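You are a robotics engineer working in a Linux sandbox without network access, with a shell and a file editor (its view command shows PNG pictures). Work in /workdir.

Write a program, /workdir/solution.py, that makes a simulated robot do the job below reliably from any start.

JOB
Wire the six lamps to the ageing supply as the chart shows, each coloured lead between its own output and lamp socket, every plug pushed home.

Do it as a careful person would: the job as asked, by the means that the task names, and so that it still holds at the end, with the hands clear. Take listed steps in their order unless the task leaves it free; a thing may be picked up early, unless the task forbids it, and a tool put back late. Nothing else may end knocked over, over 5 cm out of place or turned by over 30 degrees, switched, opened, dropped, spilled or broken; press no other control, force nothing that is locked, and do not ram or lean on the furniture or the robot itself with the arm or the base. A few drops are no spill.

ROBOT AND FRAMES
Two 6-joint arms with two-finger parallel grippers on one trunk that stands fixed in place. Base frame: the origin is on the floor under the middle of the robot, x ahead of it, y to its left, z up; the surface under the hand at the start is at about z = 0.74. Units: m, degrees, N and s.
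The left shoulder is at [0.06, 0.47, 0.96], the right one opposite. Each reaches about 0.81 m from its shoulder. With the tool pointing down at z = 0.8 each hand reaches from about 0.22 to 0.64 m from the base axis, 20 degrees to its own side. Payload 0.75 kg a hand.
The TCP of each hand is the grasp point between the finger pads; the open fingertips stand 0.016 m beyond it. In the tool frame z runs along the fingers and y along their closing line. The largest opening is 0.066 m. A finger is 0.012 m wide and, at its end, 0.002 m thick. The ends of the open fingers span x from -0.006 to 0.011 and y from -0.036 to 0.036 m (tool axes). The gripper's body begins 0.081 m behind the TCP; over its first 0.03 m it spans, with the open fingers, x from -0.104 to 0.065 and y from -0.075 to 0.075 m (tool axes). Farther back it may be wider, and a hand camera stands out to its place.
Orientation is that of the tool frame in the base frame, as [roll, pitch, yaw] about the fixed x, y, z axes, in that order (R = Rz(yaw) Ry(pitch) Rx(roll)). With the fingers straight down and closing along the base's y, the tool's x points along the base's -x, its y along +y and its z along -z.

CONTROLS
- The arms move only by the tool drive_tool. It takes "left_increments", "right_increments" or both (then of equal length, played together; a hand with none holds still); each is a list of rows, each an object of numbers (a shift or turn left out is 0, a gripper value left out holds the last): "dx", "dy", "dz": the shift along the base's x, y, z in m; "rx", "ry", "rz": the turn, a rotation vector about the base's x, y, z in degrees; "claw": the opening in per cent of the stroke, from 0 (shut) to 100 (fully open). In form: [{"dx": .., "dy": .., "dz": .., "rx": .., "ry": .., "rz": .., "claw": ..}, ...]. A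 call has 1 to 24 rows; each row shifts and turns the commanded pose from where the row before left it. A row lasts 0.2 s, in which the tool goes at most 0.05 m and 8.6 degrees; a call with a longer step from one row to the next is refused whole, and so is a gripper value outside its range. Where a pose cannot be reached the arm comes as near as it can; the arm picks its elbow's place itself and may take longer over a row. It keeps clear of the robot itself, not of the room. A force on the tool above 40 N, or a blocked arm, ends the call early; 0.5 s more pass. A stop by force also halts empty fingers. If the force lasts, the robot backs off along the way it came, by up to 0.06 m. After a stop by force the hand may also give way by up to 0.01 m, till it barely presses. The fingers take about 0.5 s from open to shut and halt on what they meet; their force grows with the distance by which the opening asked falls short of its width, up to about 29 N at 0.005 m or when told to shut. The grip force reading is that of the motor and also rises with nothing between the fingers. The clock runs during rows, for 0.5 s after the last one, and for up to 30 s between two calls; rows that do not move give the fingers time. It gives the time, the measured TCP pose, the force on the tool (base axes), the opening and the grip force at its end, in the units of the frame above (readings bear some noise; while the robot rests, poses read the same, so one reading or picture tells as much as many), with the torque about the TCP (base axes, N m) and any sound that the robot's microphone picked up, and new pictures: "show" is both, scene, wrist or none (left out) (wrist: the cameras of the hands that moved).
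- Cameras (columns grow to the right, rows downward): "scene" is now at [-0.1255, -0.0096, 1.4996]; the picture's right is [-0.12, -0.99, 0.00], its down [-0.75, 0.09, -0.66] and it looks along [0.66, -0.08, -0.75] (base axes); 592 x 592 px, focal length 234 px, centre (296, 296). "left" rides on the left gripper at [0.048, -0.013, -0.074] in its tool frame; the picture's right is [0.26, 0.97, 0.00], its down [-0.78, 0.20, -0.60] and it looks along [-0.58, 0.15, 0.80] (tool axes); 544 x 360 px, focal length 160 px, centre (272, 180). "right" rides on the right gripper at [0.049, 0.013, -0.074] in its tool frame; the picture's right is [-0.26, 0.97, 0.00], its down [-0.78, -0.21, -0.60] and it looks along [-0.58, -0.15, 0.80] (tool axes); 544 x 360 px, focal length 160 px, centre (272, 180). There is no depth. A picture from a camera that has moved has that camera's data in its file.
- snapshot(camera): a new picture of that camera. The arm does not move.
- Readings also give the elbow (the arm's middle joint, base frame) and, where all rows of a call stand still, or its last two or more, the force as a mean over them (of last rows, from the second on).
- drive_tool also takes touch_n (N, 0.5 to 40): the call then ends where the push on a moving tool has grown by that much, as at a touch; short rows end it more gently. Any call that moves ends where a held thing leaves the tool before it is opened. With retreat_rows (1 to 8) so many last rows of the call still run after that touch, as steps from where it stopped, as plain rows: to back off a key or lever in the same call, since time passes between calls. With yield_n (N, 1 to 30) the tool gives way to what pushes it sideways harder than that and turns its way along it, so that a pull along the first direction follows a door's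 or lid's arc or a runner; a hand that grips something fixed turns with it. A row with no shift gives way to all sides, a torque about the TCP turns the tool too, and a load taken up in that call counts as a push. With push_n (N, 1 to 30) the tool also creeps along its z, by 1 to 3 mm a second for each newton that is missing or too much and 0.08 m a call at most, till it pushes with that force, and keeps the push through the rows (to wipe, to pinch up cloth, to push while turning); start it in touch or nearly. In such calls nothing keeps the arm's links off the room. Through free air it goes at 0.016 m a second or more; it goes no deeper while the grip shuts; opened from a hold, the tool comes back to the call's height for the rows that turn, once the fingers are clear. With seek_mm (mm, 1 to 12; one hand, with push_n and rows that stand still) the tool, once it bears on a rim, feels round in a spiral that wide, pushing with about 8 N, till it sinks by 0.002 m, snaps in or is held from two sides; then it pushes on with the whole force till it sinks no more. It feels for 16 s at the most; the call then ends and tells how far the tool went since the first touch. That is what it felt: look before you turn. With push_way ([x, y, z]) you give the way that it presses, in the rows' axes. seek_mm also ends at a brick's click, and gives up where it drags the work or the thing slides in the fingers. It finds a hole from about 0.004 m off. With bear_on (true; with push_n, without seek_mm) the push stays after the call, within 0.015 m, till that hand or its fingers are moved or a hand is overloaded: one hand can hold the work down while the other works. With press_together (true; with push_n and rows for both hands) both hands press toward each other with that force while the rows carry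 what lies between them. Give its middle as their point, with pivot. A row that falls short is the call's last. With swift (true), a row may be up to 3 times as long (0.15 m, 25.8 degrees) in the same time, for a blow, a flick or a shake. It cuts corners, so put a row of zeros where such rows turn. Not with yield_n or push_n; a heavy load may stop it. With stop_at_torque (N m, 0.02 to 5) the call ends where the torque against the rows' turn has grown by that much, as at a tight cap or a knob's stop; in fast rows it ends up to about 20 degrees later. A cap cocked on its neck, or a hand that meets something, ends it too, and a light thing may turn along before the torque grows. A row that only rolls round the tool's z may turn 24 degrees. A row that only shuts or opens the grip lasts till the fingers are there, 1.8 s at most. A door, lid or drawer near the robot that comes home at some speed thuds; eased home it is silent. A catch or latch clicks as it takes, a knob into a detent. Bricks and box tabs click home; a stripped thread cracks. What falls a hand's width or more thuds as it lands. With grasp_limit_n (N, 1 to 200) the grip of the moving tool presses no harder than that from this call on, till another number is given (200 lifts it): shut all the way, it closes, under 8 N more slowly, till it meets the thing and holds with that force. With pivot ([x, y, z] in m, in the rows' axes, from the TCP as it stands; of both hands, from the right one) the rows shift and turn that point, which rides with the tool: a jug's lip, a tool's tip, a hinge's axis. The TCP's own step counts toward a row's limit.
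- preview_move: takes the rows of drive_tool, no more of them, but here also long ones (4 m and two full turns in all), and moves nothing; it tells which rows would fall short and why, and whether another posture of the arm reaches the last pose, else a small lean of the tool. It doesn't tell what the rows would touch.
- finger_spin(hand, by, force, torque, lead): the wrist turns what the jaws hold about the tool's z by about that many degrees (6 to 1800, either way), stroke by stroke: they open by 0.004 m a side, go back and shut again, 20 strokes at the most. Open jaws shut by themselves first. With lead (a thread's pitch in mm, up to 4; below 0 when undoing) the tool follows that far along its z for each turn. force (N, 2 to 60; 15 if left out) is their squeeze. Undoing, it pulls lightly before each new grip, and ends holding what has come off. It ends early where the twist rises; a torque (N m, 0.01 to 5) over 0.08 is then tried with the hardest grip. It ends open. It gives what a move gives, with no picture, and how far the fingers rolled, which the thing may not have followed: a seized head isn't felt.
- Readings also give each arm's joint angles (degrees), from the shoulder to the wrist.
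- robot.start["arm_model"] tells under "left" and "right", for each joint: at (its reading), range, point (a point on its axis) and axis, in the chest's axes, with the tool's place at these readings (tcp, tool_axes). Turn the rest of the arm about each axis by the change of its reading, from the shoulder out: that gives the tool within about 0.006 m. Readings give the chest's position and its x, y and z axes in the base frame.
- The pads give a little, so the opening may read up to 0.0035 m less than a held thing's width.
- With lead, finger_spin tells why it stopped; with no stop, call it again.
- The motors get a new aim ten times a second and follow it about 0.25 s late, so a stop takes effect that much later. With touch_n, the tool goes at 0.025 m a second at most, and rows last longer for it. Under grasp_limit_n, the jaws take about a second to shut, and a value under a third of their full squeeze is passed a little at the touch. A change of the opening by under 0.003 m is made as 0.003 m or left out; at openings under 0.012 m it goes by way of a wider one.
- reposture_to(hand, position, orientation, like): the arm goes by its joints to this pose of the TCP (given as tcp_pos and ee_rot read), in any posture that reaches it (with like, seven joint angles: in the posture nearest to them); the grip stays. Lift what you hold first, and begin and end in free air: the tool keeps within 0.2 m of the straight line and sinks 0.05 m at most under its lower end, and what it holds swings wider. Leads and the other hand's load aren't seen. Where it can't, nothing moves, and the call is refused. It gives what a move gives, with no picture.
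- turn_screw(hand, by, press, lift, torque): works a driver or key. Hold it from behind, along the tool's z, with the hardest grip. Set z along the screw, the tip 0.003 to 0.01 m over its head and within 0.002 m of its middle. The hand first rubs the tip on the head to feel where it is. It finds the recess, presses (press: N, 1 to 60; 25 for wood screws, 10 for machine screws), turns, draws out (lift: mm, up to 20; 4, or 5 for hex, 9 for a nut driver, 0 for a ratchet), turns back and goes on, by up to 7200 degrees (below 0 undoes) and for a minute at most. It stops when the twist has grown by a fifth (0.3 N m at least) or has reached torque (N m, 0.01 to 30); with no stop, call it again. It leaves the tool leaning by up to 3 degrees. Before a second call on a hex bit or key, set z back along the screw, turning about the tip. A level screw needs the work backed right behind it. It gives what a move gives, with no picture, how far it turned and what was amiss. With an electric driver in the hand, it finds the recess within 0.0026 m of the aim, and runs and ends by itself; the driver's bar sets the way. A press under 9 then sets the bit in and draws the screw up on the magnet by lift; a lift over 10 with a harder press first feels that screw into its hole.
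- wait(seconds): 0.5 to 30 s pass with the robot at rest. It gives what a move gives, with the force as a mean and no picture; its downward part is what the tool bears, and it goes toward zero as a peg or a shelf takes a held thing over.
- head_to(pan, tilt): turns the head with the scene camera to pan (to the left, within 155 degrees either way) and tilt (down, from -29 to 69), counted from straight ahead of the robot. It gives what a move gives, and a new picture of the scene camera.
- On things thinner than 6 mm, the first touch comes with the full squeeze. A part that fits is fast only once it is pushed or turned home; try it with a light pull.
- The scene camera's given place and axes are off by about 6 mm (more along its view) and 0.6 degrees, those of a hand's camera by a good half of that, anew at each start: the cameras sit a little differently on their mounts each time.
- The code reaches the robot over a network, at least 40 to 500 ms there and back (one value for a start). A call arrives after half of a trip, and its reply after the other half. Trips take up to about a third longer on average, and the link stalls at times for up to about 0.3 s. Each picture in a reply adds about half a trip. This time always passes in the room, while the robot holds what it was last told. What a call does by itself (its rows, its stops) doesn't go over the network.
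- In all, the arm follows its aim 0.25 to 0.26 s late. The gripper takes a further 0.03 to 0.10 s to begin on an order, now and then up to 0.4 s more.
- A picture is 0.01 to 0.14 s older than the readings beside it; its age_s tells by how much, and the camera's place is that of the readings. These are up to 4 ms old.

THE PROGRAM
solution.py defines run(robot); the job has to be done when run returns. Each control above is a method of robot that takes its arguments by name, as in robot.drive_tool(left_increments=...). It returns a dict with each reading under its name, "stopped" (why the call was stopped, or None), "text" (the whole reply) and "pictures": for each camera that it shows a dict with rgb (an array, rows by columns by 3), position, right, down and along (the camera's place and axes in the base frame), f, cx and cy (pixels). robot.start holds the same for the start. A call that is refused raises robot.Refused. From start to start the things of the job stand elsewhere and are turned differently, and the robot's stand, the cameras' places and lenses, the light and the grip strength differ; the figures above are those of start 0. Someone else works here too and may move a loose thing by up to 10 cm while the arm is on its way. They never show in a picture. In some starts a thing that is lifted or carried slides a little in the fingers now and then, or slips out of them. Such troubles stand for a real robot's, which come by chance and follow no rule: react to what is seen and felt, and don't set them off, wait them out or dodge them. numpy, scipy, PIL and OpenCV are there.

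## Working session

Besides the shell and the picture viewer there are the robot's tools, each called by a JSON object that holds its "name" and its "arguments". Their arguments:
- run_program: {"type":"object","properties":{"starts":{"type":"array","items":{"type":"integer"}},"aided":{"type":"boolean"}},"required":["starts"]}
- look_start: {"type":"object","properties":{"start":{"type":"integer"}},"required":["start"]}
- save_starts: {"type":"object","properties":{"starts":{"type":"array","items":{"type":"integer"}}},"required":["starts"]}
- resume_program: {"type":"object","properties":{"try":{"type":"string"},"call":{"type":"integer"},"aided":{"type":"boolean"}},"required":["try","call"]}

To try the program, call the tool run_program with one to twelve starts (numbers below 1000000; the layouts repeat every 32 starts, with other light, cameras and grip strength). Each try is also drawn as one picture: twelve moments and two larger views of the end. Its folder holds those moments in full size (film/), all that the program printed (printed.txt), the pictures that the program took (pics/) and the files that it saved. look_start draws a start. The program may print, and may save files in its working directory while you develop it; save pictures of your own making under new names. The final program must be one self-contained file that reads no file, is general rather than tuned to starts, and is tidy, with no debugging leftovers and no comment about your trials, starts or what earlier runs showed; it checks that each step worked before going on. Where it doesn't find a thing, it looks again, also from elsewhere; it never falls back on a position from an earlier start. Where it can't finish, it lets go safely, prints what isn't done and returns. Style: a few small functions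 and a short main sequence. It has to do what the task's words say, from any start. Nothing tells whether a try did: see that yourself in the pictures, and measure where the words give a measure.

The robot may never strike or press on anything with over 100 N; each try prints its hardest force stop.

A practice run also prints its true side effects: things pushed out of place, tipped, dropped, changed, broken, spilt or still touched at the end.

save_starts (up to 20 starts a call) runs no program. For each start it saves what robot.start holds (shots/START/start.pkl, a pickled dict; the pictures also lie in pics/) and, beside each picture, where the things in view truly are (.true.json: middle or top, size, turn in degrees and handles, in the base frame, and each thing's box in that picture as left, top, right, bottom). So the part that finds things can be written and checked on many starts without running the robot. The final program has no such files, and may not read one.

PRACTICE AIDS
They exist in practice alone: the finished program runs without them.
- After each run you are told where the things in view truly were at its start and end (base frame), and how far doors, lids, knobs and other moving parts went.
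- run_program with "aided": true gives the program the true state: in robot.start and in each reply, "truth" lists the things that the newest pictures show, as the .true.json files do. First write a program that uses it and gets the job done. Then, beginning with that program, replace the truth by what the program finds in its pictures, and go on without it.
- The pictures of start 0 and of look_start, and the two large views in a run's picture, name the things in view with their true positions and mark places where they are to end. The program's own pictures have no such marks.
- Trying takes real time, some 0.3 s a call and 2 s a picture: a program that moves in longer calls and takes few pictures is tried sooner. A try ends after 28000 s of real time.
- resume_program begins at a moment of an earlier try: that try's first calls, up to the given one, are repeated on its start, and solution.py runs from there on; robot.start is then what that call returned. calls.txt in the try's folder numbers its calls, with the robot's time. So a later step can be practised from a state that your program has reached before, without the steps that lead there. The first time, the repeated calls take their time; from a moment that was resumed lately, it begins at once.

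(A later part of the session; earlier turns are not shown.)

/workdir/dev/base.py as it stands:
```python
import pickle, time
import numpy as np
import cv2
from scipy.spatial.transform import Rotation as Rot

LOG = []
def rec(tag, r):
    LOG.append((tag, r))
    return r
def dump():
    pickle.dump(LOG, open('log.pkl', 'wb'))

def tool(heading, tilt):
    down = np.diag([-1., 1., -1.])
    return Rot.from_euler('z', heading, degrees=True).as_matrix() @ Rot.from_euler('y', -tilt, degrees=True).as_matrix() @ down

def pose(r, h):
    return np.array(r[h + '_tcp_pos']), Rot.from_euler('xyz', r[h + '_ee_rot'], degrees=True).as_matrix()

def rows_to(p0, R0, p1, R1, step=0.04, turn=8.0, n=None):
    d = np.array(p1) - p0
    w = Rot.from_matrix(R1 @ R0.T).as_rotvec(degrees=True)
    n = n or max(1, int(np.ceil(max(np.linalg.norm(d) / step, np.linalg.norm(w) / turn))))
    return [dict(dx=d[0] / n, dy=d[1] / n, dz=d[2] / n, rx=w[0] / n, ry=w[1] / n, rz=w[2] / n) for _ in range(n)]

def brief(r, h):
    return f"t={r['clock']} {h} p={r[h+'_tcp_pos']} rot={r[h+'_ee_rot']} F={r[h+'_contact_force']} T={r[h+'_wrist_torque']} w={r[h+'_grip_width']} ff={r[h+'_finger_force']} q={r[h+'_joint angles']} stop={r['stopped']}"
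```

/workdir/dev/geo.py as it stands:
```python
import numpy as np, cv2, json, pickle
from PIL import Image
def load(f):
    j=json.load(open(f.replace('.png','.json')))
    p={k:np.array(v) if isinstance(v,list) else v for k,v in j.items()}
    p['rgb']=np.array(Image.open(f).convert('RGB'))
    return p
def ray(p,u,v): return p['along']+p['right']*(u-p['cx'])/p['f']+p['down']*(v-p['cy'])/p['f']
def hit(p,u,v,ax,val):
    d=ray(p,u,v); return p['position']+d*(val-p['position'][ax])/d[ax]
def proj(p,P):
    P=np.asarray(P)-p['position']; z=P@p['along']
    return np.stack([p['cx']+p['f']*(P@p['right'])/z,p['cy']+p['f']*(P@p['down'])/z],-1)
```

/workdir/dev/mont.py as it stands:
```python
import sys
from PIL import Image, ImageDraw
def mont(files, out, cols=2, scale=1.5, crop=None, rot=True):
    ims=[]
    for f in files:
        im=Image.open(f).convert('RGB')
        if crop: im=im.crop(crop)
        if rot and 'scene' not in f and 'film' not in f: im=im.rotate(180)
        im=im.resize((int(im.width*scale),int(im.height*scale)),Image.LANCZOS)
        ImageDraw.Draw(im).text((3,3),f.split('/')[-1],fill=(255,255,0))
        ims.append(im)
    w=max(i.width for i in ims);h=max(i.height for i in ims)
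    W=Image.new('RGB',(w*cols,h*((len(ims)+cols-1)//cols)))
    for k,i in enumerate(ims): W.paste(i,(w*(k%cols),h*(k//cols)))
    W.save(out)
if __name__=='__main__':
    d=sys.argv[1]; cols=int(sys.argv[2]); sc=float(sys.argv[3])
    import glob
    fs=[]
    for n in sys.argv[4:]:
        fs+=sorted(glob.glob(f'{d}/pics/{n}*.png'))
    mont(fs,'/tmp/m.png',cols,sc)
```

```bash
cd /workdir; cat > dev/kin.py <<'EOF'
import numpy as np, pickle
from scipy.spatial.transform import Rotation as Rot
J=[0,1,3,4,5,6]
class Chain:
    def __init__(s,start,h):
        m=start['arm_model'][h]
        s.at=np.radians(np.array(m['at'])[J]); s.lim=np.radians(np.array(m['range'])[J])
        c=np.array(start['chest position'])
        s.pt=np.array(m['point'])[J]+c; a=np.array(m['axis'])[J]; s.ax=a/np.linalg.norm(a,axis=1,keepdims=True)
        s.p=np.array(m['tcp'])+c; s.R=Rot.from_matrix(np.array(m['tool_axes']).T).as_matrix()
    def fk(s,q):
        R=np.eye(3);t=np.zeros(3);pts=[];axs=[]
        for i in range(6):
            pts.append(R@s.pt[i]+t);axs.append(R@s.ax[i])
            Ri=Rot.from_rotvec(s.ax[i]*(q[i]-s.at[i])).as_matrix()
            t=t+R@(s.pt[i]-Ri@s.pt[i]);R=R@Ri
        p=R@s.p+t;pts=np.array(pts);axs=np.array(axs)
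        Jm=np.vstack([np.cross(axs,p-pts).T,axs.T])
        return p,R@s.R,Jm
    def ik(s,p,R,q):
        q=np.array(q,float)
        for _ in range(50):
            p0,R0,Jm=s.fk(q)
            e=np.r_[p-p0,Rot.from_matrix(R@R0.T).as_rotvec()]
            if np.abs(e).max()<1e-6:break
            d=np.linalg.solve(Jm.T@Jm+1e-5*np.eye(6),Jm.T@e)
            q+=d*min(1,0.4/np.abs(d).max())
        return q,np.abs(e).max()
EOF
python3 -c "
import sys; sys.path.insert(0,'dev')
from kin import *; from base import *
np.set_printoptions(precision=2,suppress=True,linewidth=150)
L=pickle.load(open('runs/004_start0/log.pkl','rb'))
s=L[0][1]
C={h:Chain(s,h) for h in ('left','right')}
for tag,r in L:
  for h in C:
    q=np.radians(np.array(r[h+'_joint angles'])[J]); p,R,_=C[h].fk(q); p1,R1=pose(r,h)
    print(tag,h,(p-p1)*1000,Rot.from_matrix(R@R1.T).as_rotvec(degrees=True),end=' | ')
  print()
c=C['left']
for tilt in (15,20,25,30,35,45):
  for y in (0.46,0.38,0.28,0.19,0.08,-0.03,-0.12):
    q,e=c.ik(np.array([0.51,y,0.784]),tool(0,tilt),np.radians([30,30,100,-20,30,50]))
    print(tilt,y,np.degrees(q).round(0),round(e,4))
"

```

```text
start left [-0.05  0.21 -0.1 ] [ 0.11  0.08 -0.05] | start right [-0.    0.04  0.11] [ 0.06 -0.03  0.02] | 
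 left [ 0.13  0.13 -0.06] [0.04 0.07 0.  ] |  right [ 0.1  -0.06  0.21] [ 0.06 -0.03 -0.08] | 
 left [ 0.1  -0.21  0.17] [-0.05 -0.04  0.03] |  right [-0.14 -0.5   0.03] [-0.04  0.01 -0.04] | 
head left [ 0.1  -0.21 -0.03] [-0.05 -0.04  0.03] | head right [ 0.09 -0.15 -0.18] [-0.04  0.    0.04] | 
a left [ 0.15  0.06 -0.22] [0.01 0.05 0.02] | a right [ 0.06  0.21 -0.06] [-0.04  0.1   0.04] | 
b left [-0.04  0.11 -0.05] [ 0.04 -0.01  0.08] | b right [ 0.16  0.21 -0.06] [-0.04  0.1   0.04] | 
c left [-0.25  0.09 -0.15] [ 0.06 -0.01 -0.07] | c right [0.53 0.18 0.47] [-0.07 -0.1   0.04] | 
d left [0.5  0.62 0.04] [ 0.02 -0.01  0.01] | d right [ 0.07  0.23 -0.04] [-0.06  0.    0.04] | 
claw left [ 0.12  0.65 -0.66] [0.07 0.03 0.07] | claw right [ 0.33 -0.03  0.43] [ 0.01 -0.11 -0.08] | 
claw left [ 0.12  0.55 -0.56] [0.07 0.03 0.07] | claw right [ 0.33 -0.03  0.33] [ 0.01 -0.11 -0.08] | 
claw left [ 0.22  0.55 -0.46] [0.07 0.03 0.07] | claw right [ 0.33 -0.03  0.33] [ 0.01 -0.11 -0.08] | 
e left [-0.03 -0.29  0.18] [-0.01  0.05 -0.01] | e right [ 0.33 -0.03  0.23] [ 0.01 -0.01 -0.08] | 
f left [0.27 0.56 0.27] [ 0.05  0.04 -0.01] | f right [ 0.33 -0.03  0.23] [ 0.01 -0.01 -0.08] | 
g left [ 0.1   0.32 -0.1 ] [ 0.05  0.04 -0.08] | g right [ 0.33 -0.03  0.23] [ 0.01 -0.01 -0.08] | 
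h left [-0.    0.19 -0.16] [ 0.1   0.   -0.03] | h right [ 0.43 -0.03  0.13] [ 0.01 -0.01 -0.08] | 
i left [0.29 0.31 0.15] [ 0.01 -0.02  0.04] | i right [ 0.43 -0.03  0.03] [ 0.01 -0.01 -0.08] | 
j left [0.67 0.07 0.18] [-0.   -0.07  0.11] | j right [0.13 0.08 0.22] [-0.   -0.05 -0.05] | 
k left [ 0.02  0.19 -0.22] [0.   0.11 0.02] | k right [-0.   -0.32 -0.16] [-0.05 -0.    0.01] | 
l left [0.23 0.05 0.19] [-0.02  0.01  0.02] | l right [ 0.14 -0.21  0.1 ] [ 0.02  0.02 -0.03] | 
m left [ 0.03  0.15 -0.01] [-0.02  0.01  0.02] | m right [-0.27  0.31  0.21] [-0.04 -0.08  0.1 ] | 
15 0.46 [  1.  28. 109.  -1.  28.   2.] 0.0
15 0.38 [ 13.  29. 106.  -7.  30.  18.] 0.0
15 0.28 [ 26.  34.  98. -11.  35.  34.] 0.0
15 0.19 [ 35.  41.  84. -12.  43.  43.] 0.0
15 0.08 [ 44.  54.  57. -12.  58.  50.] 0.0
15 -0.03 [ 51.  79.   8. -11.  84.  52.] 0.0318
15 -0.12 [ 56.  79.   8. -11.  84.  56.] 0.0916
20 0.46 [  2.  27. 113.  -1.  20.   3.] 0.0
20 0.38 [ 13.  28. 111. -12.  22.  23.] 0.0
20 0.28 [ 26.  33. 102. -18.  29.  41.] 0.0
20 0.19 [ 36.  39.  88. -19.  38.  50.] 0.0
20 0.08 [ 46.  52.  63. -18.  52.  55.] 0.0
20 -0.03 [ 53.  79.   8. -15.  80.  53.] 0.024
20 -0.12 [ 57.  79.   8. -14.  82.  57.] 0.0842
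25 0.46 [  2.  26. 117.  -3.  12.   4.] 0.0
25 0.38 [ 14.  27. 114. -23.  15.  34.] 0.0
25 0.28 [ 27.  32. 106. -30.  23.  53.] 0.0
25 0.19 [ 37.  38.  92. -28.  33.  59.] 0.0
25 0.08 [ 47.  50.  67. -25.  47.  61.] 0.0
25 -0.03 [ 54.  79.  10. -20.  77.  56.] 0.018
25 -0.12 [ 58.  79.   9. -19.  78.  59.] 0.0777
30 0.46 [  2.  25. 121. -11.   4.  13.] 0.0
30 0.38 [ 14.  27. 118. -49.   9.  61.] 0.0
30 0.28 [ 28.  31. 109. -47.  19.  71.] 0.0
30 0.19 [ 39.  37.  96. -41.  29.  72.] 0.0
30 0.08 [ 48.  49.  71. -33.  43.  69.] 0.0
30 -0.03 [ 55.  89. -10. -24.  83.  54.] 0.0034
30 -0.12 [ 59.  78.  14. -24.  73.  62.] 0.0697
35 0.46 [   2.   25.  124. -167.    4.  168.] 0.0
35 0.38 [  15.   27.  121. -102.    9.  115.] 0.0
35 0.28 [ 30.  31. 112. -71.  17.  95.] 0.0
35 0.19 [ 40.  37.  99. -55.  26.  87.] 0.0
35 0.08 [ 49.  49.  75. -42.  40.  78.] 0.0
35 -0.03 [ 56.  74.  24. -32.  65.  65.] 0.0
35 -0.12 [ 60.  77.  18. -29.  69.  65.] 0.0612
45 0.46 [   2.   27.  129. -176.   21.  178.] 0.0
45 0.38 [  16.   28.  127. -148.   22.  161.] 0.0
45 0.28 [  32.   32.  117. -113.   24.  138.] 0.0
45 0.19 [ 42.  38. 104. -87.  28. 119.] 0.0
45 0.08 [ 52.  49.  80. -64.  38. 100.] 0.0
45 -0.03 [ 58.  69.  39. -47.  56.  80.] 0.0
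45 -0.12 [ 62.  76.  23. -40.  63.  73.] 0.0543
```

```bash
cd /workdir; cat dev/base.py dev/kin.py > solution.py; cat >> solution.py <<'EOF'

def run(robot):
    r = robot.start
    rec('start', r)
    cmd = {h: pose(r, h) for h in ('left', 'right')}
    C = {h: Chain(r, h) for h in cmd}
    def send(h, rows, tag, show='none', **kw):
        p, R = cmd[h]
        for w in rows:
            p = p + [w.get(k, 0) for k in ('dx', 'dy', 'dz')]
            R = Rot.from_rotvec([w.get(k, 0) for k in ('rx', 'ry', 'rz')], degrees=True).as_matrix() @ R
        cmd[h] = p, R
        while rows:
            r = robot.drive_tool(**{h + '_increments': rows[:24]}, show=show if len(rows) <= 24 else 'none', **kw)
            rows = rows[24:]
        r['cmd'] = cmd[h]; r['h'] = h
        return rec(tag, r)
    def go(h, p, R, show='none', tag='', **kw):
        return send(h, rows_to(*cmd[h], p, R), tag, show, **kw)
    go('right', [0.36, -0.50, 1.0], tool(0, 0))
    h = 'left'
    for y in (0.09, 0.38):
        r = go(h, [0.42, y, 0.85], tool(0, 25))
        r = go(h, [0.46, y, 0.80], tool(0, 25), tag='base')
        q0, _ = C[h].ik(*cmd[h], np.radians(np.array(r[h + '_joint angles'])[J]))
        for j in range(6):
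            for a in (0.4, 0.8, 1.2, 1.6, 2.0, 1.6, 1.2, 0.8, 0.4, 0, -0.4, -0.8, -1.2, -0.8, -0.4, 0):
                q = q0.copy(); q[j] += np.radians(a * (1 if j < 3 else 1.5))
                p, R, _ = C[h].fk(q)
                go(h, p, R, tag=f'j{j}', show='wrist' if (y < 0.2 and a in (0, 0.8) or a == 2.0 and y < 0.2) else 'none')
    dump()
EOF
```

```text
(no output)
```

{"name": "run_program", "arguments": {"starts": [0]}}

```text
start 0: the program ran to its end; ended at 213 s after 197 calls; force stops 0; side effects: none; picture: runs/005_start0/film.png
truly, at the start (base frame, m): red lead middle [0.268, -0.199, 0.743]; red plug middle [0.288, -0.057, 0.746], turned -13.0 degrees; red plug middle [0.33, -0.083, 0.746], turned -44.0 degrees; yellow lead middle [0.34, 0.19, 0.743]; yellow plug middle [0.385, 0.321, 0.746], turned -155.0 degrees; yellow plug middle [0.429, 0.297, 0.746], turned 76.0 degrees; green lead middle [0.342, -0.32, 0.743]; green plug middle [0.292, -0.447, 0.746], turned -101.0 degrees; green plug middle [0.34, -0.46, 0.746], turned 36.0 degrees; blue lead middle [0.438, 0.298, 0.743]; blue plug middle [0.381, 0.424, 0.746], turned -21.0 degrees; blue plug middle [0.429, 0.437, 0.746], turned -138.0 degrees; white lead middle [0.483, -0.359, 0.743]; white plug middle [0.417, -0.481, 0.746], turned -128.0 degrees; white plug middle [0.464, -0.496, 0.746], turned -86.0 degrees; orange lead middle [0.41, 0.059, 0.743]
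truly, at the end (base frame, m): red lead middle [0.268, -0.199, 0.743]; red plug middle [0.288, -0.057, 0.746], turned -13.0 degrees; red plug middle [0.33, -0.083, 0.746], turned -44.0 degrees; yellow lead middle [0.34, 0.19, 0.743]; yellow plug middle [0.385, 0.321, 0.746], turned -155.0 degrees; yellow plug middle [0.429, 0.297, 0.746], turned 76.0 degrees; green lead middle [0.342, -0.32, 0.743]; green plug middle [0.292, -0.447, 0.746], turned -101.0 degrees; green plug middle [0.34, -0.46, 0.746], turned 36.0 degrees; blue lead middle [0.438, 0.298, 0.743]; blue plug middle [0.381, 0.424, 0.746], turned -21.0 degrees; blue plug middle [0.429, 0.437, 0.746], turned -138.0 degrees; white lead middle [0.483, -0.359, 0.743]; white plug middle [0.417, -0.481, 0.746], turned -128.0 degrees; white plug middle [0.464, -0.496, 0.746], turned -86.0 degrees; orange lead middle [0.41, 0.059, 0.743]
```

```bash
cd /workdir; cat > dev/an1.py <<'EOF'
import sys; sys.path.insert(0,'dev')
from kin import *; from base import *
np.set_printoptions(precision=2,suppress=True,linewidth=170)
L=pickle.load(open('runs/005_start0/log.pkl','rb'))
c=Chain(L[0][1],'left')
last=None;row=[]
for tag,r in L[2:]:
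    qr=np.radians(np.array(r['left_joint angles'])[J])
    qc,_=c.ik(*r['cmd'],qr); qm,_=c.ik(*pose(r,'left'),qr)
    if tag=='base': q0=qc; print('base',np.degrees(qc),np.degrees(qm-qc))
    if tag[:1]=='j':
        j=int(tag[1])
        row.append((np.degrees(qc-q0)[j],np.degrees(qm-q0)[j],np.degrees(qr-q0)[j]))
        if len(row)==16:
            a=np.array(row).T; print(tag,'cmd',a[0]); print('   err',a[1]-a[0]); print('  err2',a[2]-a[0],' all',np.degrees(qm-qc)); row=[]
EOF
python3 dev/an1.py
```

```text
base [ 50.3   41.42  81.85 -28.01  43.72  68.5 ] [ 0.08 -1.29  1.84  0.17 -0.44  0.13]
j0 cmd [ 0.4  0.8  1.2  1.6  2.   1.6  1.2  0.8  0.4  0.  -0.4 -0.8 -1.2 -0.8 -0.4  0. ]
   err [-0.15 -0.19 -0.15 -0.02 -0.14  0.17  0.07  0.3  -0.02 -0.01  0.11 -0.07  0.11 -0.3  -0.14 -0.09]
  err2 [-0.2 -0.2 -0.2 -0.1 -0.1  0.2  0.   0.3  0.   0.   0.1 -0.1  0.1 -0.3 -0.2 -0.1]  all [-0.09 -0.93  1.19 -0.01 -0.72 -0.08]
j1 cmd [ 0.4  0.8  1.2  1.6  2.   1.6  1.2  0.8  0.4 -0.  -0.4 -0.8 -1.2 -0.8 -0.4 -0. ]
   err [-1.08 -1.11 -1.4  -1.4  -1.42 -0.98 -0.64 -0.21  0.14  0.46  0.36  0.57  0.52  0.11 -0.3  -0.68]
  err2 [-1.12 -1.12 -1.42 -1.42 -1.42 -1.02 -0.62 -0.22  0.18  0.48  0.38  0.58  0.48  0.08 -0.32 -0.72]  all [-0.06 -0.68  1.45 -0.04 -0.99 -0.32]
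j2 cmd [ 0.4  0.8  1.2  1.6  2.   1.6  1.2  0.8  0.4  0.  -0.4 -0.8 -1.2 -0.8 -0.4  0. ]
   err [1.11 1.36 1.11 0.89 0.93 1.34 1.39 1.34 1.11 1.4  1.52 1.72 1.81 1.39 1.2  1.26]
  err2 [1.15 1.35 1.05 0.85 0.95 1.35 1.45 1.25 1.05 1.35 1.45 1.65 1.75 1.35 1.25 1.25]  all [-0.07 -0.66  1.26 -0.19 -0.99 -0.  ]
j3 cmd [ 0.6  1.2  1.8  2.4  3.   2.4  1.8  1.2  0.6 -0.  -0.6 -1.2 -1.8 -1.2 -0.6 -0. ]
   err [-0.32 -0.39 -0.25 -0.41 -0.04  0.05  0.15  0.13  0.29  0.42  0.53  0.35  0.31 -0.31  0.06 -0.41]
  err2 [-0.29 -0.39 -0.29 -0.29 -0.09  0.01  0.11  0.11  0.21  0.41  0.61  0.41  0.41 -0.19  0.11 -0.39]  all [-0.14 -0.67  1.54 -0.41 -0.82 -0.18]
j4 cmd [ 0.6  1.2  1.8  2.4  3.   2.4  1.8  1.2  0.6 -0.  -0.6 -1.2 -1.8 -1.2 -0.6 -0. ]
   err [-0.48 -0.72 -1.17 -1.09 -1.42 -0.3  -0.29 -0.19 -0.36 -0.51 -0.35 -0.33 -0.17 -1.03 -1.18 -1.06]
  err2 [-0.52 -0.72 -1.12 -1.02 -1.32 -0.32 -0.42 -0.22 -0.32 -0.52 -0.42 -0.22 -0.22 -0.92 -1.22 -1.02]  all [-0.06 -0.64  1.42 -0.18 -1.06 -0.03]
j5 cmd [ 0.6  1.2  1.8  2.4  3.   2.4  1.8  1.2  0.6  0.  -0.6 -1.2 -1.8 -1.2 -0.6  0. ]
   err [-0.14 -0.36 -0.47 -0.58 -0.48 -0.42 -0.32 -0.12  0.04  0.46  0.15  0.01 -0.12 -0.74 -0.39 -0.82]
  err2 [-0.1 -0.4 -0.5 -0.6 -0.5 -0.4 -0.4 -0.1  0.1  0.4  0.2 -0.1 -0.1 -0.8 -0.5 -0.9]  all [-0.08 -0.67  1.6  -0.07 -0.97 -0.82]
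base [ 15.93  18.83 125.51 -30.19  13.31  43.98] [ 0.16 -1.31  1.02  3.81  0.25 -3.87]
j0 cmd [ 0.4  0.8  1.2  1.6  2.   1.6  1.2  0.8  0.4  0.  -0.4 -0.8 -1.2 -0.8 -0.4  0. ]
   err [-0.1  -0.32 -0.38 -0.64 -0.48 -0.19 -0.3  -0.34 -0.39 -0.24 -0.32 -0.39 -0.26 -0.39 -0.46 -0.44]
  err2 [-0.13 -0.33 -0.43 -0.63 -0.43 -0.13 -0.43 -0.33 -0.43 -0.23 -0.33 -0.43 -0.33 -0.43 -0.43 -0.53]  all [-0.44 -1.18  0.57  5.1   0.53 -5.24]
j1 cmd [ 0.4  0.8  1.2  1.6  2.   1.6  1.2  0.8  0.4 -0.  -0.4 -0.8 -1.2 -0.8 -0.4 -0. ]
   err [-1.62 -1.7  -1.68 -1.72 -1.71 -1.32 -0.96 -0.56 -0.37 -0.15 -0.22 -0.14 -0.19 -0.59 -1.   -1.34]
  err2 [-1.53 -1.73 -1.73 -1.73 -1.73 -1.33 -0.93 -0.53 -0.43 -0.13 -0.23 -0.13 -0.13 -0.53 -1.03 -1.33]  all [-0.26 -1.34  0.57  5.   -0.01 -5.73]
j2 cmd [ 0.4  0.8  1.2  1.6  2.   1.6  1.2  0.8  0.4 -0.  -0.4 -0.8 -1.2 -0.8 -0.4  0. ]
   err [0.29 0.16 0.38 0.27 0.28 0.69 0.8  0.99 1.12 0.94 1.32 0.97 1.12 0.63 0.36 0.71]
  err2 [0.29 0.09 0.39 0.19 0.19 0.69 0.79 0.99 1.09 0.89 1.29 0.99 1.09 0.69 0.29 0.69]  all [-0.36 -1.29  0.71  3.57 -0.24 -3.78]
j3 cmd [ 0.6  1.2  1.8  2.4  3.   2.4  1.8  1.2  0.6 -0.  -0.6 -1.2 -1.8 -1.2 -0.6 -0. ]
   err [4.74 5.67 4.91 4.44 4.58 5.04 5.97 4.23 4.55 4.85 5.26 5.25 5.87 6.53 5.75 5.59]
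  err2 [4.89 5.59 5.09 4.29 4.49 5.19 6.19 4.09 4.69 5.19 5.49 5.09 6.29 6.49 5.59 5.59]  all [-0.4  -1.31  0.66  5.59  0.36 -5.95]
j4 cmd [ 0.6  1.2  1.8  2.4  3.   2.4  1.8  1.2  0.6 -0.  -0.6 -1.2 -1.8 -1.2 -0.6 -0. ]
   err [-0.41 -0.08 -0.3  -0.08 -0.34  0.5   0.54  0.18  0.09  0.32  0.64  0.54  0.63 -0.09 -0.38 -0.04]
  err2 [-0.31 -0.11 -0.31 -0.01 -0.31  0.49  0.59  0.19  0.09  0.39  0.59  0.59  0.59 -0.11 -0.31 -0.01]  all [-0.3  -1.27  0.59  5.22 -0.04 -5.79]
j5 cmd [ 0.6  1.2  1.8  2.4  3.   2.4  1.8  1.2  0.6  0.  -0.6 -1.2 -1.8 -1.2 -0.6  0. ]
   err [-5.92 -5.1  -6.51 -4.76 -4.14 -6.27 -5.71 -4.06 -3.68 -5.86 -6.02 -5.91 -6.12 -6.51 -6.03 -6.35]
  err2 [-5.88 -4.88 -6.98 -4.68 -4.68 -6.48 -5.68 -4.18 -3.58 -6.08 -5.98 -6.18 -6.18 -6.68 -6.18 -6.18]  all [-0.59 -1.25  0.6   6.    0.16 -6.35]
```

```bash
cd /workdir; cat > dev/rect.py <<'EOF'
import sys; sys.path.insert(0,'dev')
from geo import *
def rect(p,x,y0,y1,z0,z1,s):
    yy,zz=np.meshgrid(np.arange(y0,y1,-s),np.arange(z0,z1,-s))
    uv=proj(p,np.stack([np.full_like(yy,x),yy,zz],-1)).astype('f4')
    return cv2.remap(p['rgb'],uv[...,0],uv[...,1],cv2.INTER_CUBIC)
if __name__=='__main__':
    ims=[rect(load(f'runs/004_start0/pics/{n}.png'),0.543,0.45,-0.51,0.91,0.72,0.0006) for n in ('005_left','006_left','038_left','049_right','046_right')]
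    Image.fromarray(np.vstack(ims)).save('/tmp/a.png')
EOF
python3 dev/rect.py
```

```text
(no output)
```

View /tmp/a.png

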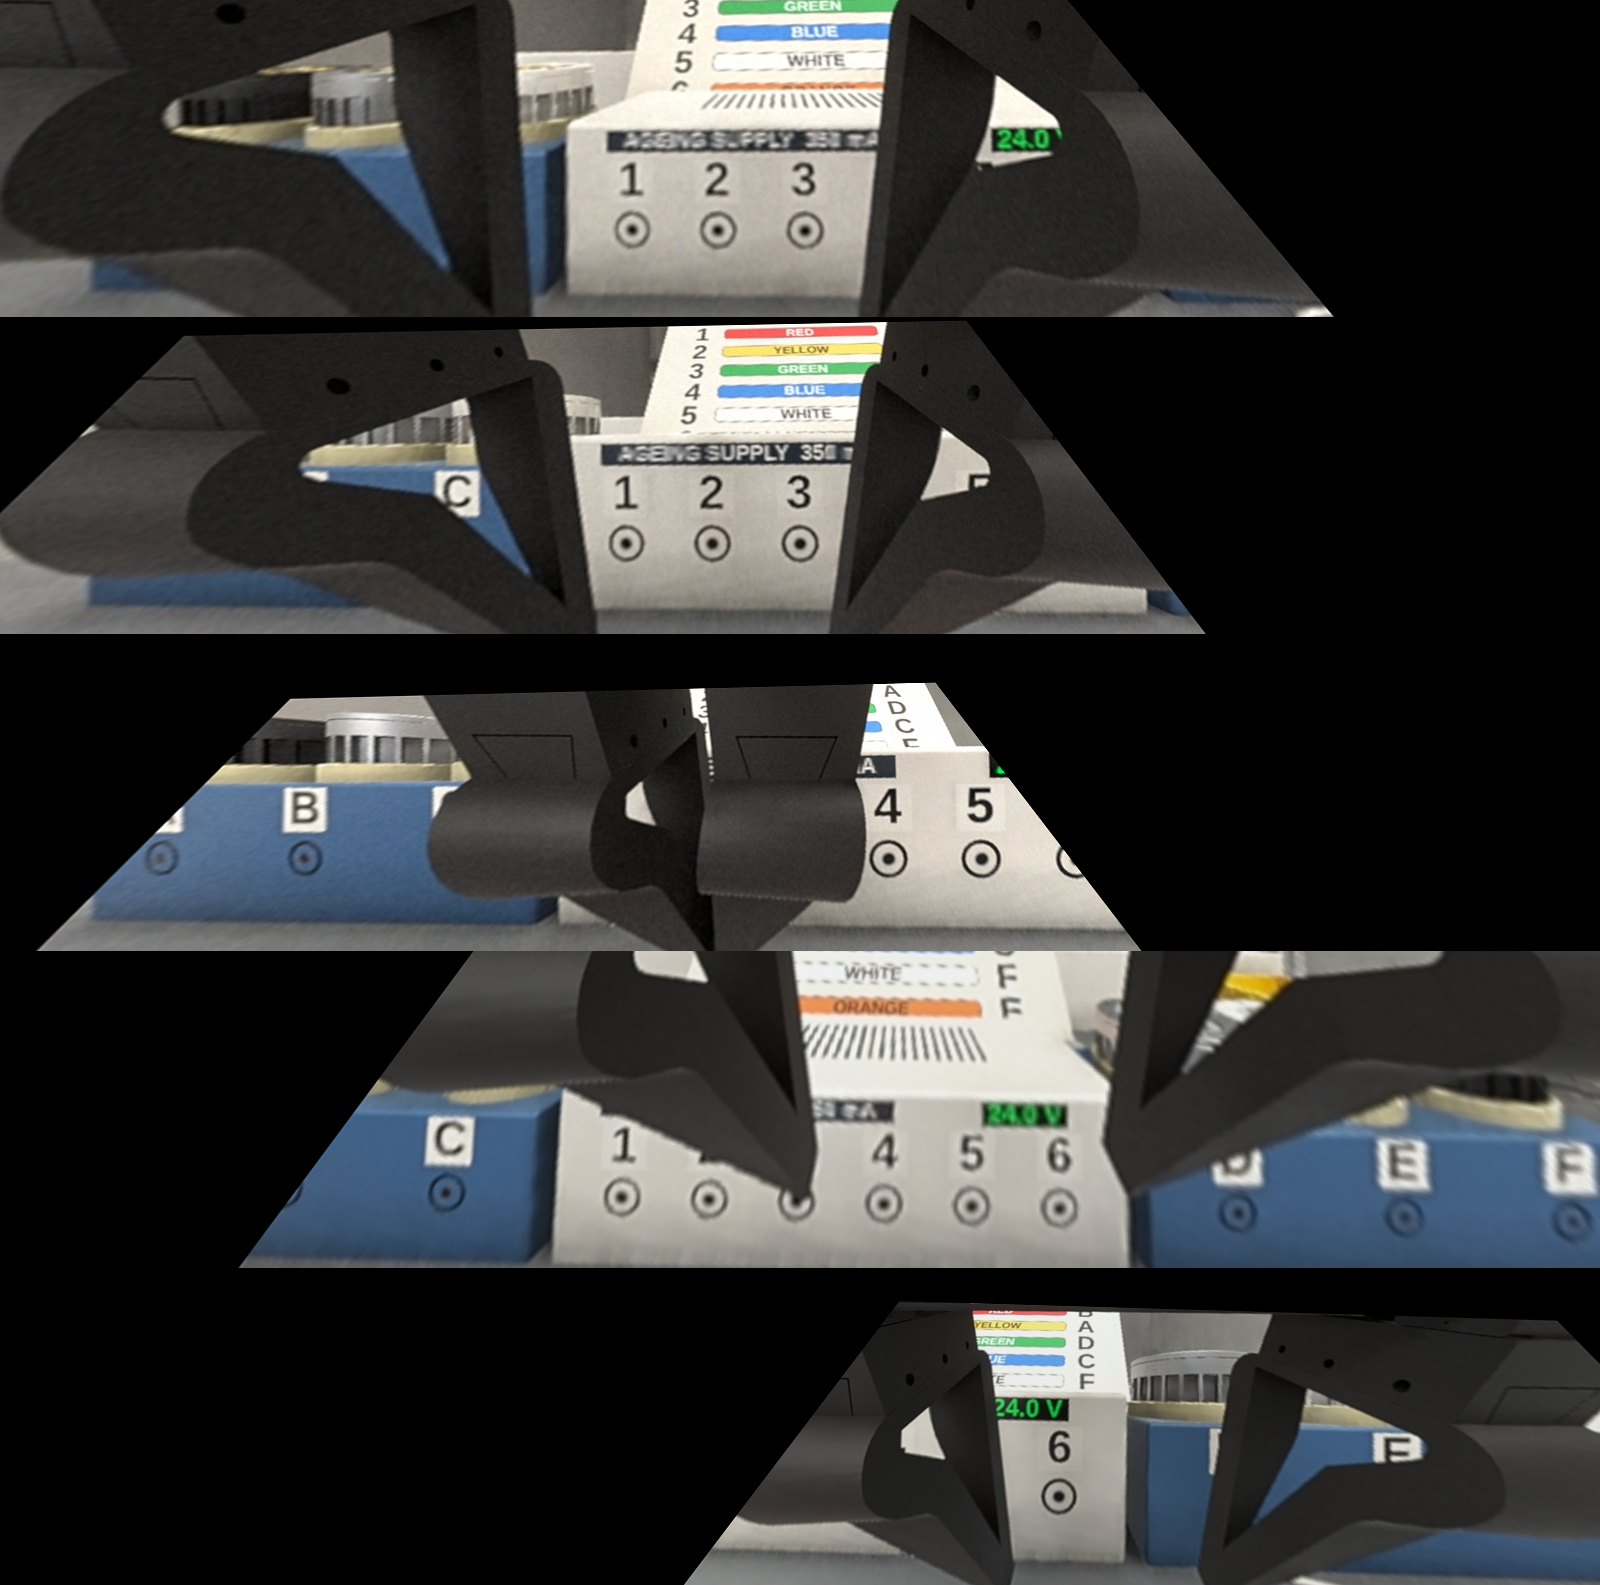

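```bash
cd /workdir; cat >> dev/base.py <<'EOF'

class Dev:
    def __init__(s, robot):
        s.robot = robot; s.r = robot.start; rec('start', s.r)
        s.cmd = {h: pose(s.r, h) for h in ('left', 'right')}
    def send(s, h, rows, tag='', show='none', **kw):
        p, R = s.cmd[h]
        for w in rows:
            p = p + [w.get(k, 0) for k in ('dx', 'dy', 'dz')]
            R = Rot.from_rotvec([w.get(k, 0) for k in ('rx', 'ry', 'rz')], degrees=True).as_matrix() @ R
        s.cmd[h] = p, R
        while rows:
            r = s.robot.drive_tool(**{h + '_increments': rows[:24]}, show=show if len(rows) <= 24 else 'none', **kw)
            rows = rows[24:]
        r['cmd'] = s.cmd[h]; r['h'] = h; s.r = r
        return rec(tag, r)
    def go(s, h, p, R, show='none', tag='', n=None, **kw):
        return s.send(h, rows_to(*s.cmd[h], p, R, n=n), tag, show, **kw)
EOF
cat dev/base.py dev/kin.py > solution.py; cat >> solution.py <<'EOF'

def run(robot):
    D = Dev(robot); go = D.go
    C = {h: Chain(robot.start, h) for h in D.cmd}
    go('right', [0.36, -0.50, 1.0], tool(0, 0))
    go('left', [0.36, 0.50, 1.0], tool(0, 0))
    rec('head', robot.head_to(pan=0, tilt=50))
    for h, s in (('left', 1), ('right', -1)):
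        for x, y, z, hd, t in ((0.42, 0.15, 0.92, -10, 45), (0.44, 0.0, 0.88, -15, 55), (0.48, 0.05, 0.87, -15, 55), (0.48, 0.15, 0.87, -20, 55), (0.48, 0.25, 0.87, -10, 45), (0.48, 0.36, 0.88, -10, 40), (0.44, 0.3, 0.92, -20, 40), (0.47, 0.22, 0.92, -20, 45)):
            r = go(h, [x, s * y - 0.04, z], tool(s * hd, t), tag='cal')
            r = D.send(h, [dict(dx=0)], 'cal', 'wrist')
        go(h, [0.36, s * 0.50, 1.0], tool(0, 0))
    h = 'left'
    r = go(h, [0.42, 0.15, 0.85], tool(0, 25))
    r = go(h, [0.46, 0.15, 0.80], tool(0, 25), tag='base')
    q0, _ = C[h].ik(*D.cmd[h], np.radians(np.array(r[h + '_joint angles'])[J]))
    for j, pre in ((0, 0.6), (1, 2.5), (2, 1.5), (4, 1.5)):
        for n, st in ((1, 0.05), (6, 0.3)):
            for sg in (1, -1):
                for k in range(12):
                    q = q0.copy(); q[j] += np.radians(sg * (pre + st * k))
                    p, R, _ = C[h].fk(q)
                    go(h, p, R, tag=f'j{j}', n=n if k else 6)
    dump()
EOF
```

```text
(no output)
```

{"name": "run_program", "arguments": {"starts": [0], "aided": true}}

```text
start 0: the program ran to its end; ended at 363 s after 231 calls; force stops 0; side effects: none; picture: runs/006_start0/film.png
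truly, at the start (base frame, m): red lead middle [0.268, -0.199, 0.743]; red plug middle [0.288, -0.057, 0.746], turned -13.0 degrees; red plug middle [0.33, -0.083, 0.746], turned -44.0 degrees; yellow lead middle [0.34, 0.19, 0.743]; yellow plug middle [0.385, 0.321, 0.746], turned -155.0 degrees; yellow plug middle [0.429, 0.297, 0.746], turned 76.0 degrees; green lead middle [0.342, -0.32, 0.743]; green plug middle [0.292, -0.447, 0.746], turned -101.0 degrees; green plug middle [0.34, -0.46, 0.746], turned 36.0 degrees; blue lead middle [0.438, 0.298, 0.743]; blue plug middle [0.381, 0.424, 0.746], turned -21.0 degrees; blue plug middle [0.429, 0.437, 0.746], turned -138.0 degrees; white lead middle [0.483, -0.359, 0.743]; white plug middle [0.417, -0.481, 0.746], turned -128.0 degrees; white plug middle [0.464, -0.496, 0.746], turned -86.0 degrees; orange lead middle [0.41, 0.059, 0.743]
truly, at the end (base frame, m): red lead middle [0.268, -0.199, 0.743]; red plug middle [0.288, -0.057, 0.746], turned -13.0 degrees; red plug middle [0.33, -0.083, 0.746], turned -44.0 degrees; yellow lead middle [0.34, 0.19, 0.743]; yellow plug middle [0.385, 0.321, 0.746], turned -155.0 degrees; yellow plug middle [0.429, 0.297, 0.746], turned 76.0 degrees; green lead middle [0.342, -0.32, 0.743]; green plug middle [0.292, -0.447, 0.746], turned -101.0 degrees; green plug middle [0.34, -0.46, 0.746], turned 36.0 degrees; blue lead middle [0.438, 0.298, 0.743]; blue plug middle [0.381, 0.424, 0.746], turned -21.0 degrees; blue plug middle [0.429, 0.437, 0.746], turned -138.0 degrees; white lead middle [0.483, -0.359, 0.743]; white plug middle [0.417, -0.481, 0.746], turned -128.0 degrees; white plug middle [0.464, -0.496, 0.746], turned -86.0 degrees; orange lead middle [0.41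, 0.059, 0.743]
```

```bash
cd /workdir; cat > dev/an2.py <<'EOF'
import sys; sys.path.insert(0,'dev')
from kin import *; from base import *
np.set_printoptions(precision=2,suppress=True,linewidth=170)
L=pickle.load(open('runs/006_start0/log.pkl','rb'))
c=Chain(L[0][1],'left')
last=None;row=[]
for tag,r in L[2:]:
    if tag not in ('base',) and tag[:1]!='j': continue
    qr=np.radians(np.array(r['left_joint angles'])[J])
    qc,_=c.ik(*r['cmd'],qr); qm,_=c.ik(*pose(r,'left'),qr)
    if tag=='base': q0=qc; print('base',np.degrees(qc),np.degrees(qm-qc))
    if tag[:1]=='j':
        j=int(tag[1])
        row.append((np.degrees(qc-q0)[j],np.degrees(qm-q0)[j],np.degrees(qr-q0)[j],*(np.array(r['left_tcp_pos'])-r['cmd'][0])*1000))
        if len(row)==12:
            a=np.array(row).T; print(tag,'cmd',a[0]); print('   mea',a[1]);print('   err',a[1]-a[0]); row=[]
EOF
python3 dev/an2.py; ls runs/006_start0/pics | grep png | tr '\n' ' '; python3 dev/mont.py runs/006_start0 4 0.85 '0[0-9][0-9]_[lr]'
```

```text
base [ 45.41  34.55  95.32 -30.7   36.04  68.21] [-0.39 -1.32  1.25  0.62 -0.23 -0.51]
j0 cmd [0.6  0.65 0.7  0.75 0.8  0.85 0.9  0.95 1.   1.05 1.1  1.15]
   mea [0.36 0.39 0.47 0.48 0.53 0.5  0.52 0.54 0.55 0.68 0.73 0.89]
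   err [-0.24 -0.26 -0.23 -0.27 -0.27 -0.35 -0.38 -0.41 -0.45 -0.37 -0.37 -0.26]
j0 cmd [-0.6  -0.65 -0.7  -0.75 -0.8  -0.85 -0.9  -0.95 -1.   -1.05 -1.1  -1.15]
   mea [-0.63 -0.66 -0.78 -0.78 -1.11 -1.1  -1.1  -1.09 -1.14 -1.19 -1.22 -1.22]
   err [-0.03 -0.01 -0.08 -0.03 -0.31 -0.25 -0.2  -0.14 -0.14 -0.14 -0.12 -0.07]
j0 cmd [0.6 0.9 1.2 1.5 1.8 2.1 2.4 2.7 3.  3.3 3.6 3.9]
   mea [0.24 0.5  0.68 1.06 1.31 1.61 1.89 2.2  2.45 2.65 3.2  3.35]
   err [-0.36 -0.4  -0.52 -0.44 -0.49 -0.49 -0.51 -0.5  -0.55 -0.65 -0.4  -0.55]
j0 cmd [-0.6 -0.9 -1.2 -1.5 -1.8 -2.1 -2.4 -2.7 -3.  -3.3 -3.6 -3.9]
   mea [-0.87 -1.3  -1.42 -1.76 -2.06 -2.55 -2.85 -3.25 -3.72 -3.9  -4.3  -4.49]
   err [-0.27 -0.4  -0.22 -0.26 -0.26 -0.45 -0.45 -0.55 -0.72 -0.6  -0.7  -0.59]
j1 cmd [2.5  2.55 2.6  2.65 2.7  2.75 2.8  2.85 2.9  2.95 3.   3.05]
   mea [0.98 1.01 1.02 0.96 1.16 1.18 1.24 1.29 1.3  1.29 1.28 1.45]
   err [-1.52 -1.54 -1.58 -1.69 -1.54 -1.57 -1.56 -1.56 -1.6  -1.66 -1.72 -1.6 ]
j1 cmd [-2.5  -2.55 -2.6  -2.65 -2.7  -2.75 -2.8  -2.85 -2.9  -2.95 -3.   -3.05]
   mea [-2.45 -2.53 -2.69 -2.69 -2.73 -2.73 -2.78 -2.78 -2.82 -2.9  -2.97 -3.01]
   err [ 0.05  0.02 -0.09 -0.04 -0.03  0.02  0.02  0.07  0.08  0.05  0.03  0.04]
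j1 cmd [2.5 2.8 3.1 3.4 3.7 4.  4.3 4.6 4.9 5.2 5.5 5.8]
   mea [0.5  1.15 1.35 1.5  2.17 2.26 2.55 3.   3.26 3.56 3.76 3.9 ]
   err [-2.   -1.65 -1.75 -1.9  -1.53 -1.74 -1.75 -1.6  -1.64 -1.64 -1.74 -1.9 ]
j1 cmd [-2.5 -2.8 -3.1 -3.4 -3.7 -4.  -4.3 -4.6 -4.9 -5.2 -5.5 -5.8]
   mea [-2.19 -2.27 -2.72 -2.99 -3.14 -3.68 -3.92 -4.25 -4.59 -4.73 -4.96 -5.39]
   err [0.31 0.53 0.38 0.41 0.56 0.32 0.38 0.35 0.31 0.47 0.54 0.41]
j2 cmd [1.5  1.55 1.6  1.65 1.7  1.75 1.8  1.85 1.9  1.95 2.   2.05]
   mea [1.88 1.86 1.93 1.99 2.05 1.95 1.94 1.95 1.97 2.05 2.09 2.11]
   err [0.38 0.31 0.33 0.34 0.35 0.2  0.14 0.1  0.07 0.1  0.09 0.06]
j2 cmd [-1.5  -1.55 -1.6  -1.65 -1.7  -1.75 -1.8  -1.85 -1.9  -1.95 -2.   -2.05]
   mea [-1.19 -1.21 -1.3  -1.36 -1.29 -1.35 -1.33 -1.41 -1.5  -1.51 -1.61 -1.73]
   err [0.31 0.34 0.3  0.29 0.41 0.4  0.47 0.44 0.4  0.44 0.39 0.32]
j2 cmd [1.5 1.8 2.1 2.4 2.7 3.  3.3 3.6 3.9 4.2 4.5 4.8]
   mea [1.39 1.69 1.85 2.12 2.43 2.43 2.83 2.87 2.96 3.31 3.43 3.68]
   err [-0.11 -0.11 -0.25 -0.28 -0.27 -0.57 -0.47 -0.73 -0.94 -0.89 -1.07 -1.12]
j2 cmd [-1.5 -1.8 -2.1 -2.4 -2.7 -3.  -3.3 -3.6 -3.9 -4.2 -4.5 -4.8]
   mea [-2.8  -2.91 -3.2  -3.34 -3.91 -3.91 -4.13 -4.21 -4.9  -4.89 -4.92 -5.19]
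   err [-1.3  -1.11 -1.1  -0.94 -1.21 -0.91 -0.83 -0.61 -1.   -0.69 -0.42 -0.39]
j4 cmd [1.5  1.55 1.6  1.65 1.7  1.75 1.8  1.85 1.9  1.95 2.   2.05]
   mea [2.22 2.18 2.23 2.34 2.28 2.26 2.25 2.74 2.89 2.9  2.91 2.91]
   err [0.72 0.63 0.63 0.69 0.58 0.51 0.45 0.89 0.99 0.95 0.91 0.86]
j4 cmd [-1.5  -1.55 -1.6  -1.65 -1.7  -1.75 -1.8  -1.85 -1.9  -1.95 -2.   -2.05]
   mea [-0.03 -0.14 -0.1  -0.19 -0.28 -0.33 -0.43 -0.38 -0.33 -1.02 -1.02 -1.02]
   err [1.47 1.41 1.5  1.46 1.42 1.42 1.37 1.47 1.57 0.93 0.98 1.03]
j4 cmd [1.5 1.8 2.1 2.4 2.7 3.  3.3 3.6 3.9 4.2 4.5 4.8]
   mea [2.07 2.88 2.88 3.24 3.26 3.82 3.71 4.39 4.3  4.5  5.11 5.07]
   err [0.57 1.08 0.78 0.84 0.56 0.82 0.41 0.79 0.4  0.3  0.61 0.27]
j4 cmd [-1.5 -1.8 -2.1 -2.4 -2.7 -3.  -3.3 -3.6 -3.9 -4.2 -4.5 -4.8]
   mea [-0.34 -1.03 -1.05 -1.22 -1.88 -1.85 -2.52 -2.34 -2.47 -3.08 -3.65 -3.69]
   err [1.16 0.77 1.05 1.18 0.82 1.15 0.78 1.26 1.43 1.12 0.85 1.11]
000_left.png 000_right.png 000_scene.png 003_scene.png 005_left.png 008_left.png 010_left.png 013_left.png 015_left.png 018_left.png 020_left.png 023_left.png 027_right.png 029_right.png 032_right.png 034_right.png 037_right.png 039_right.png 042_right.png 044_right.png 
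```

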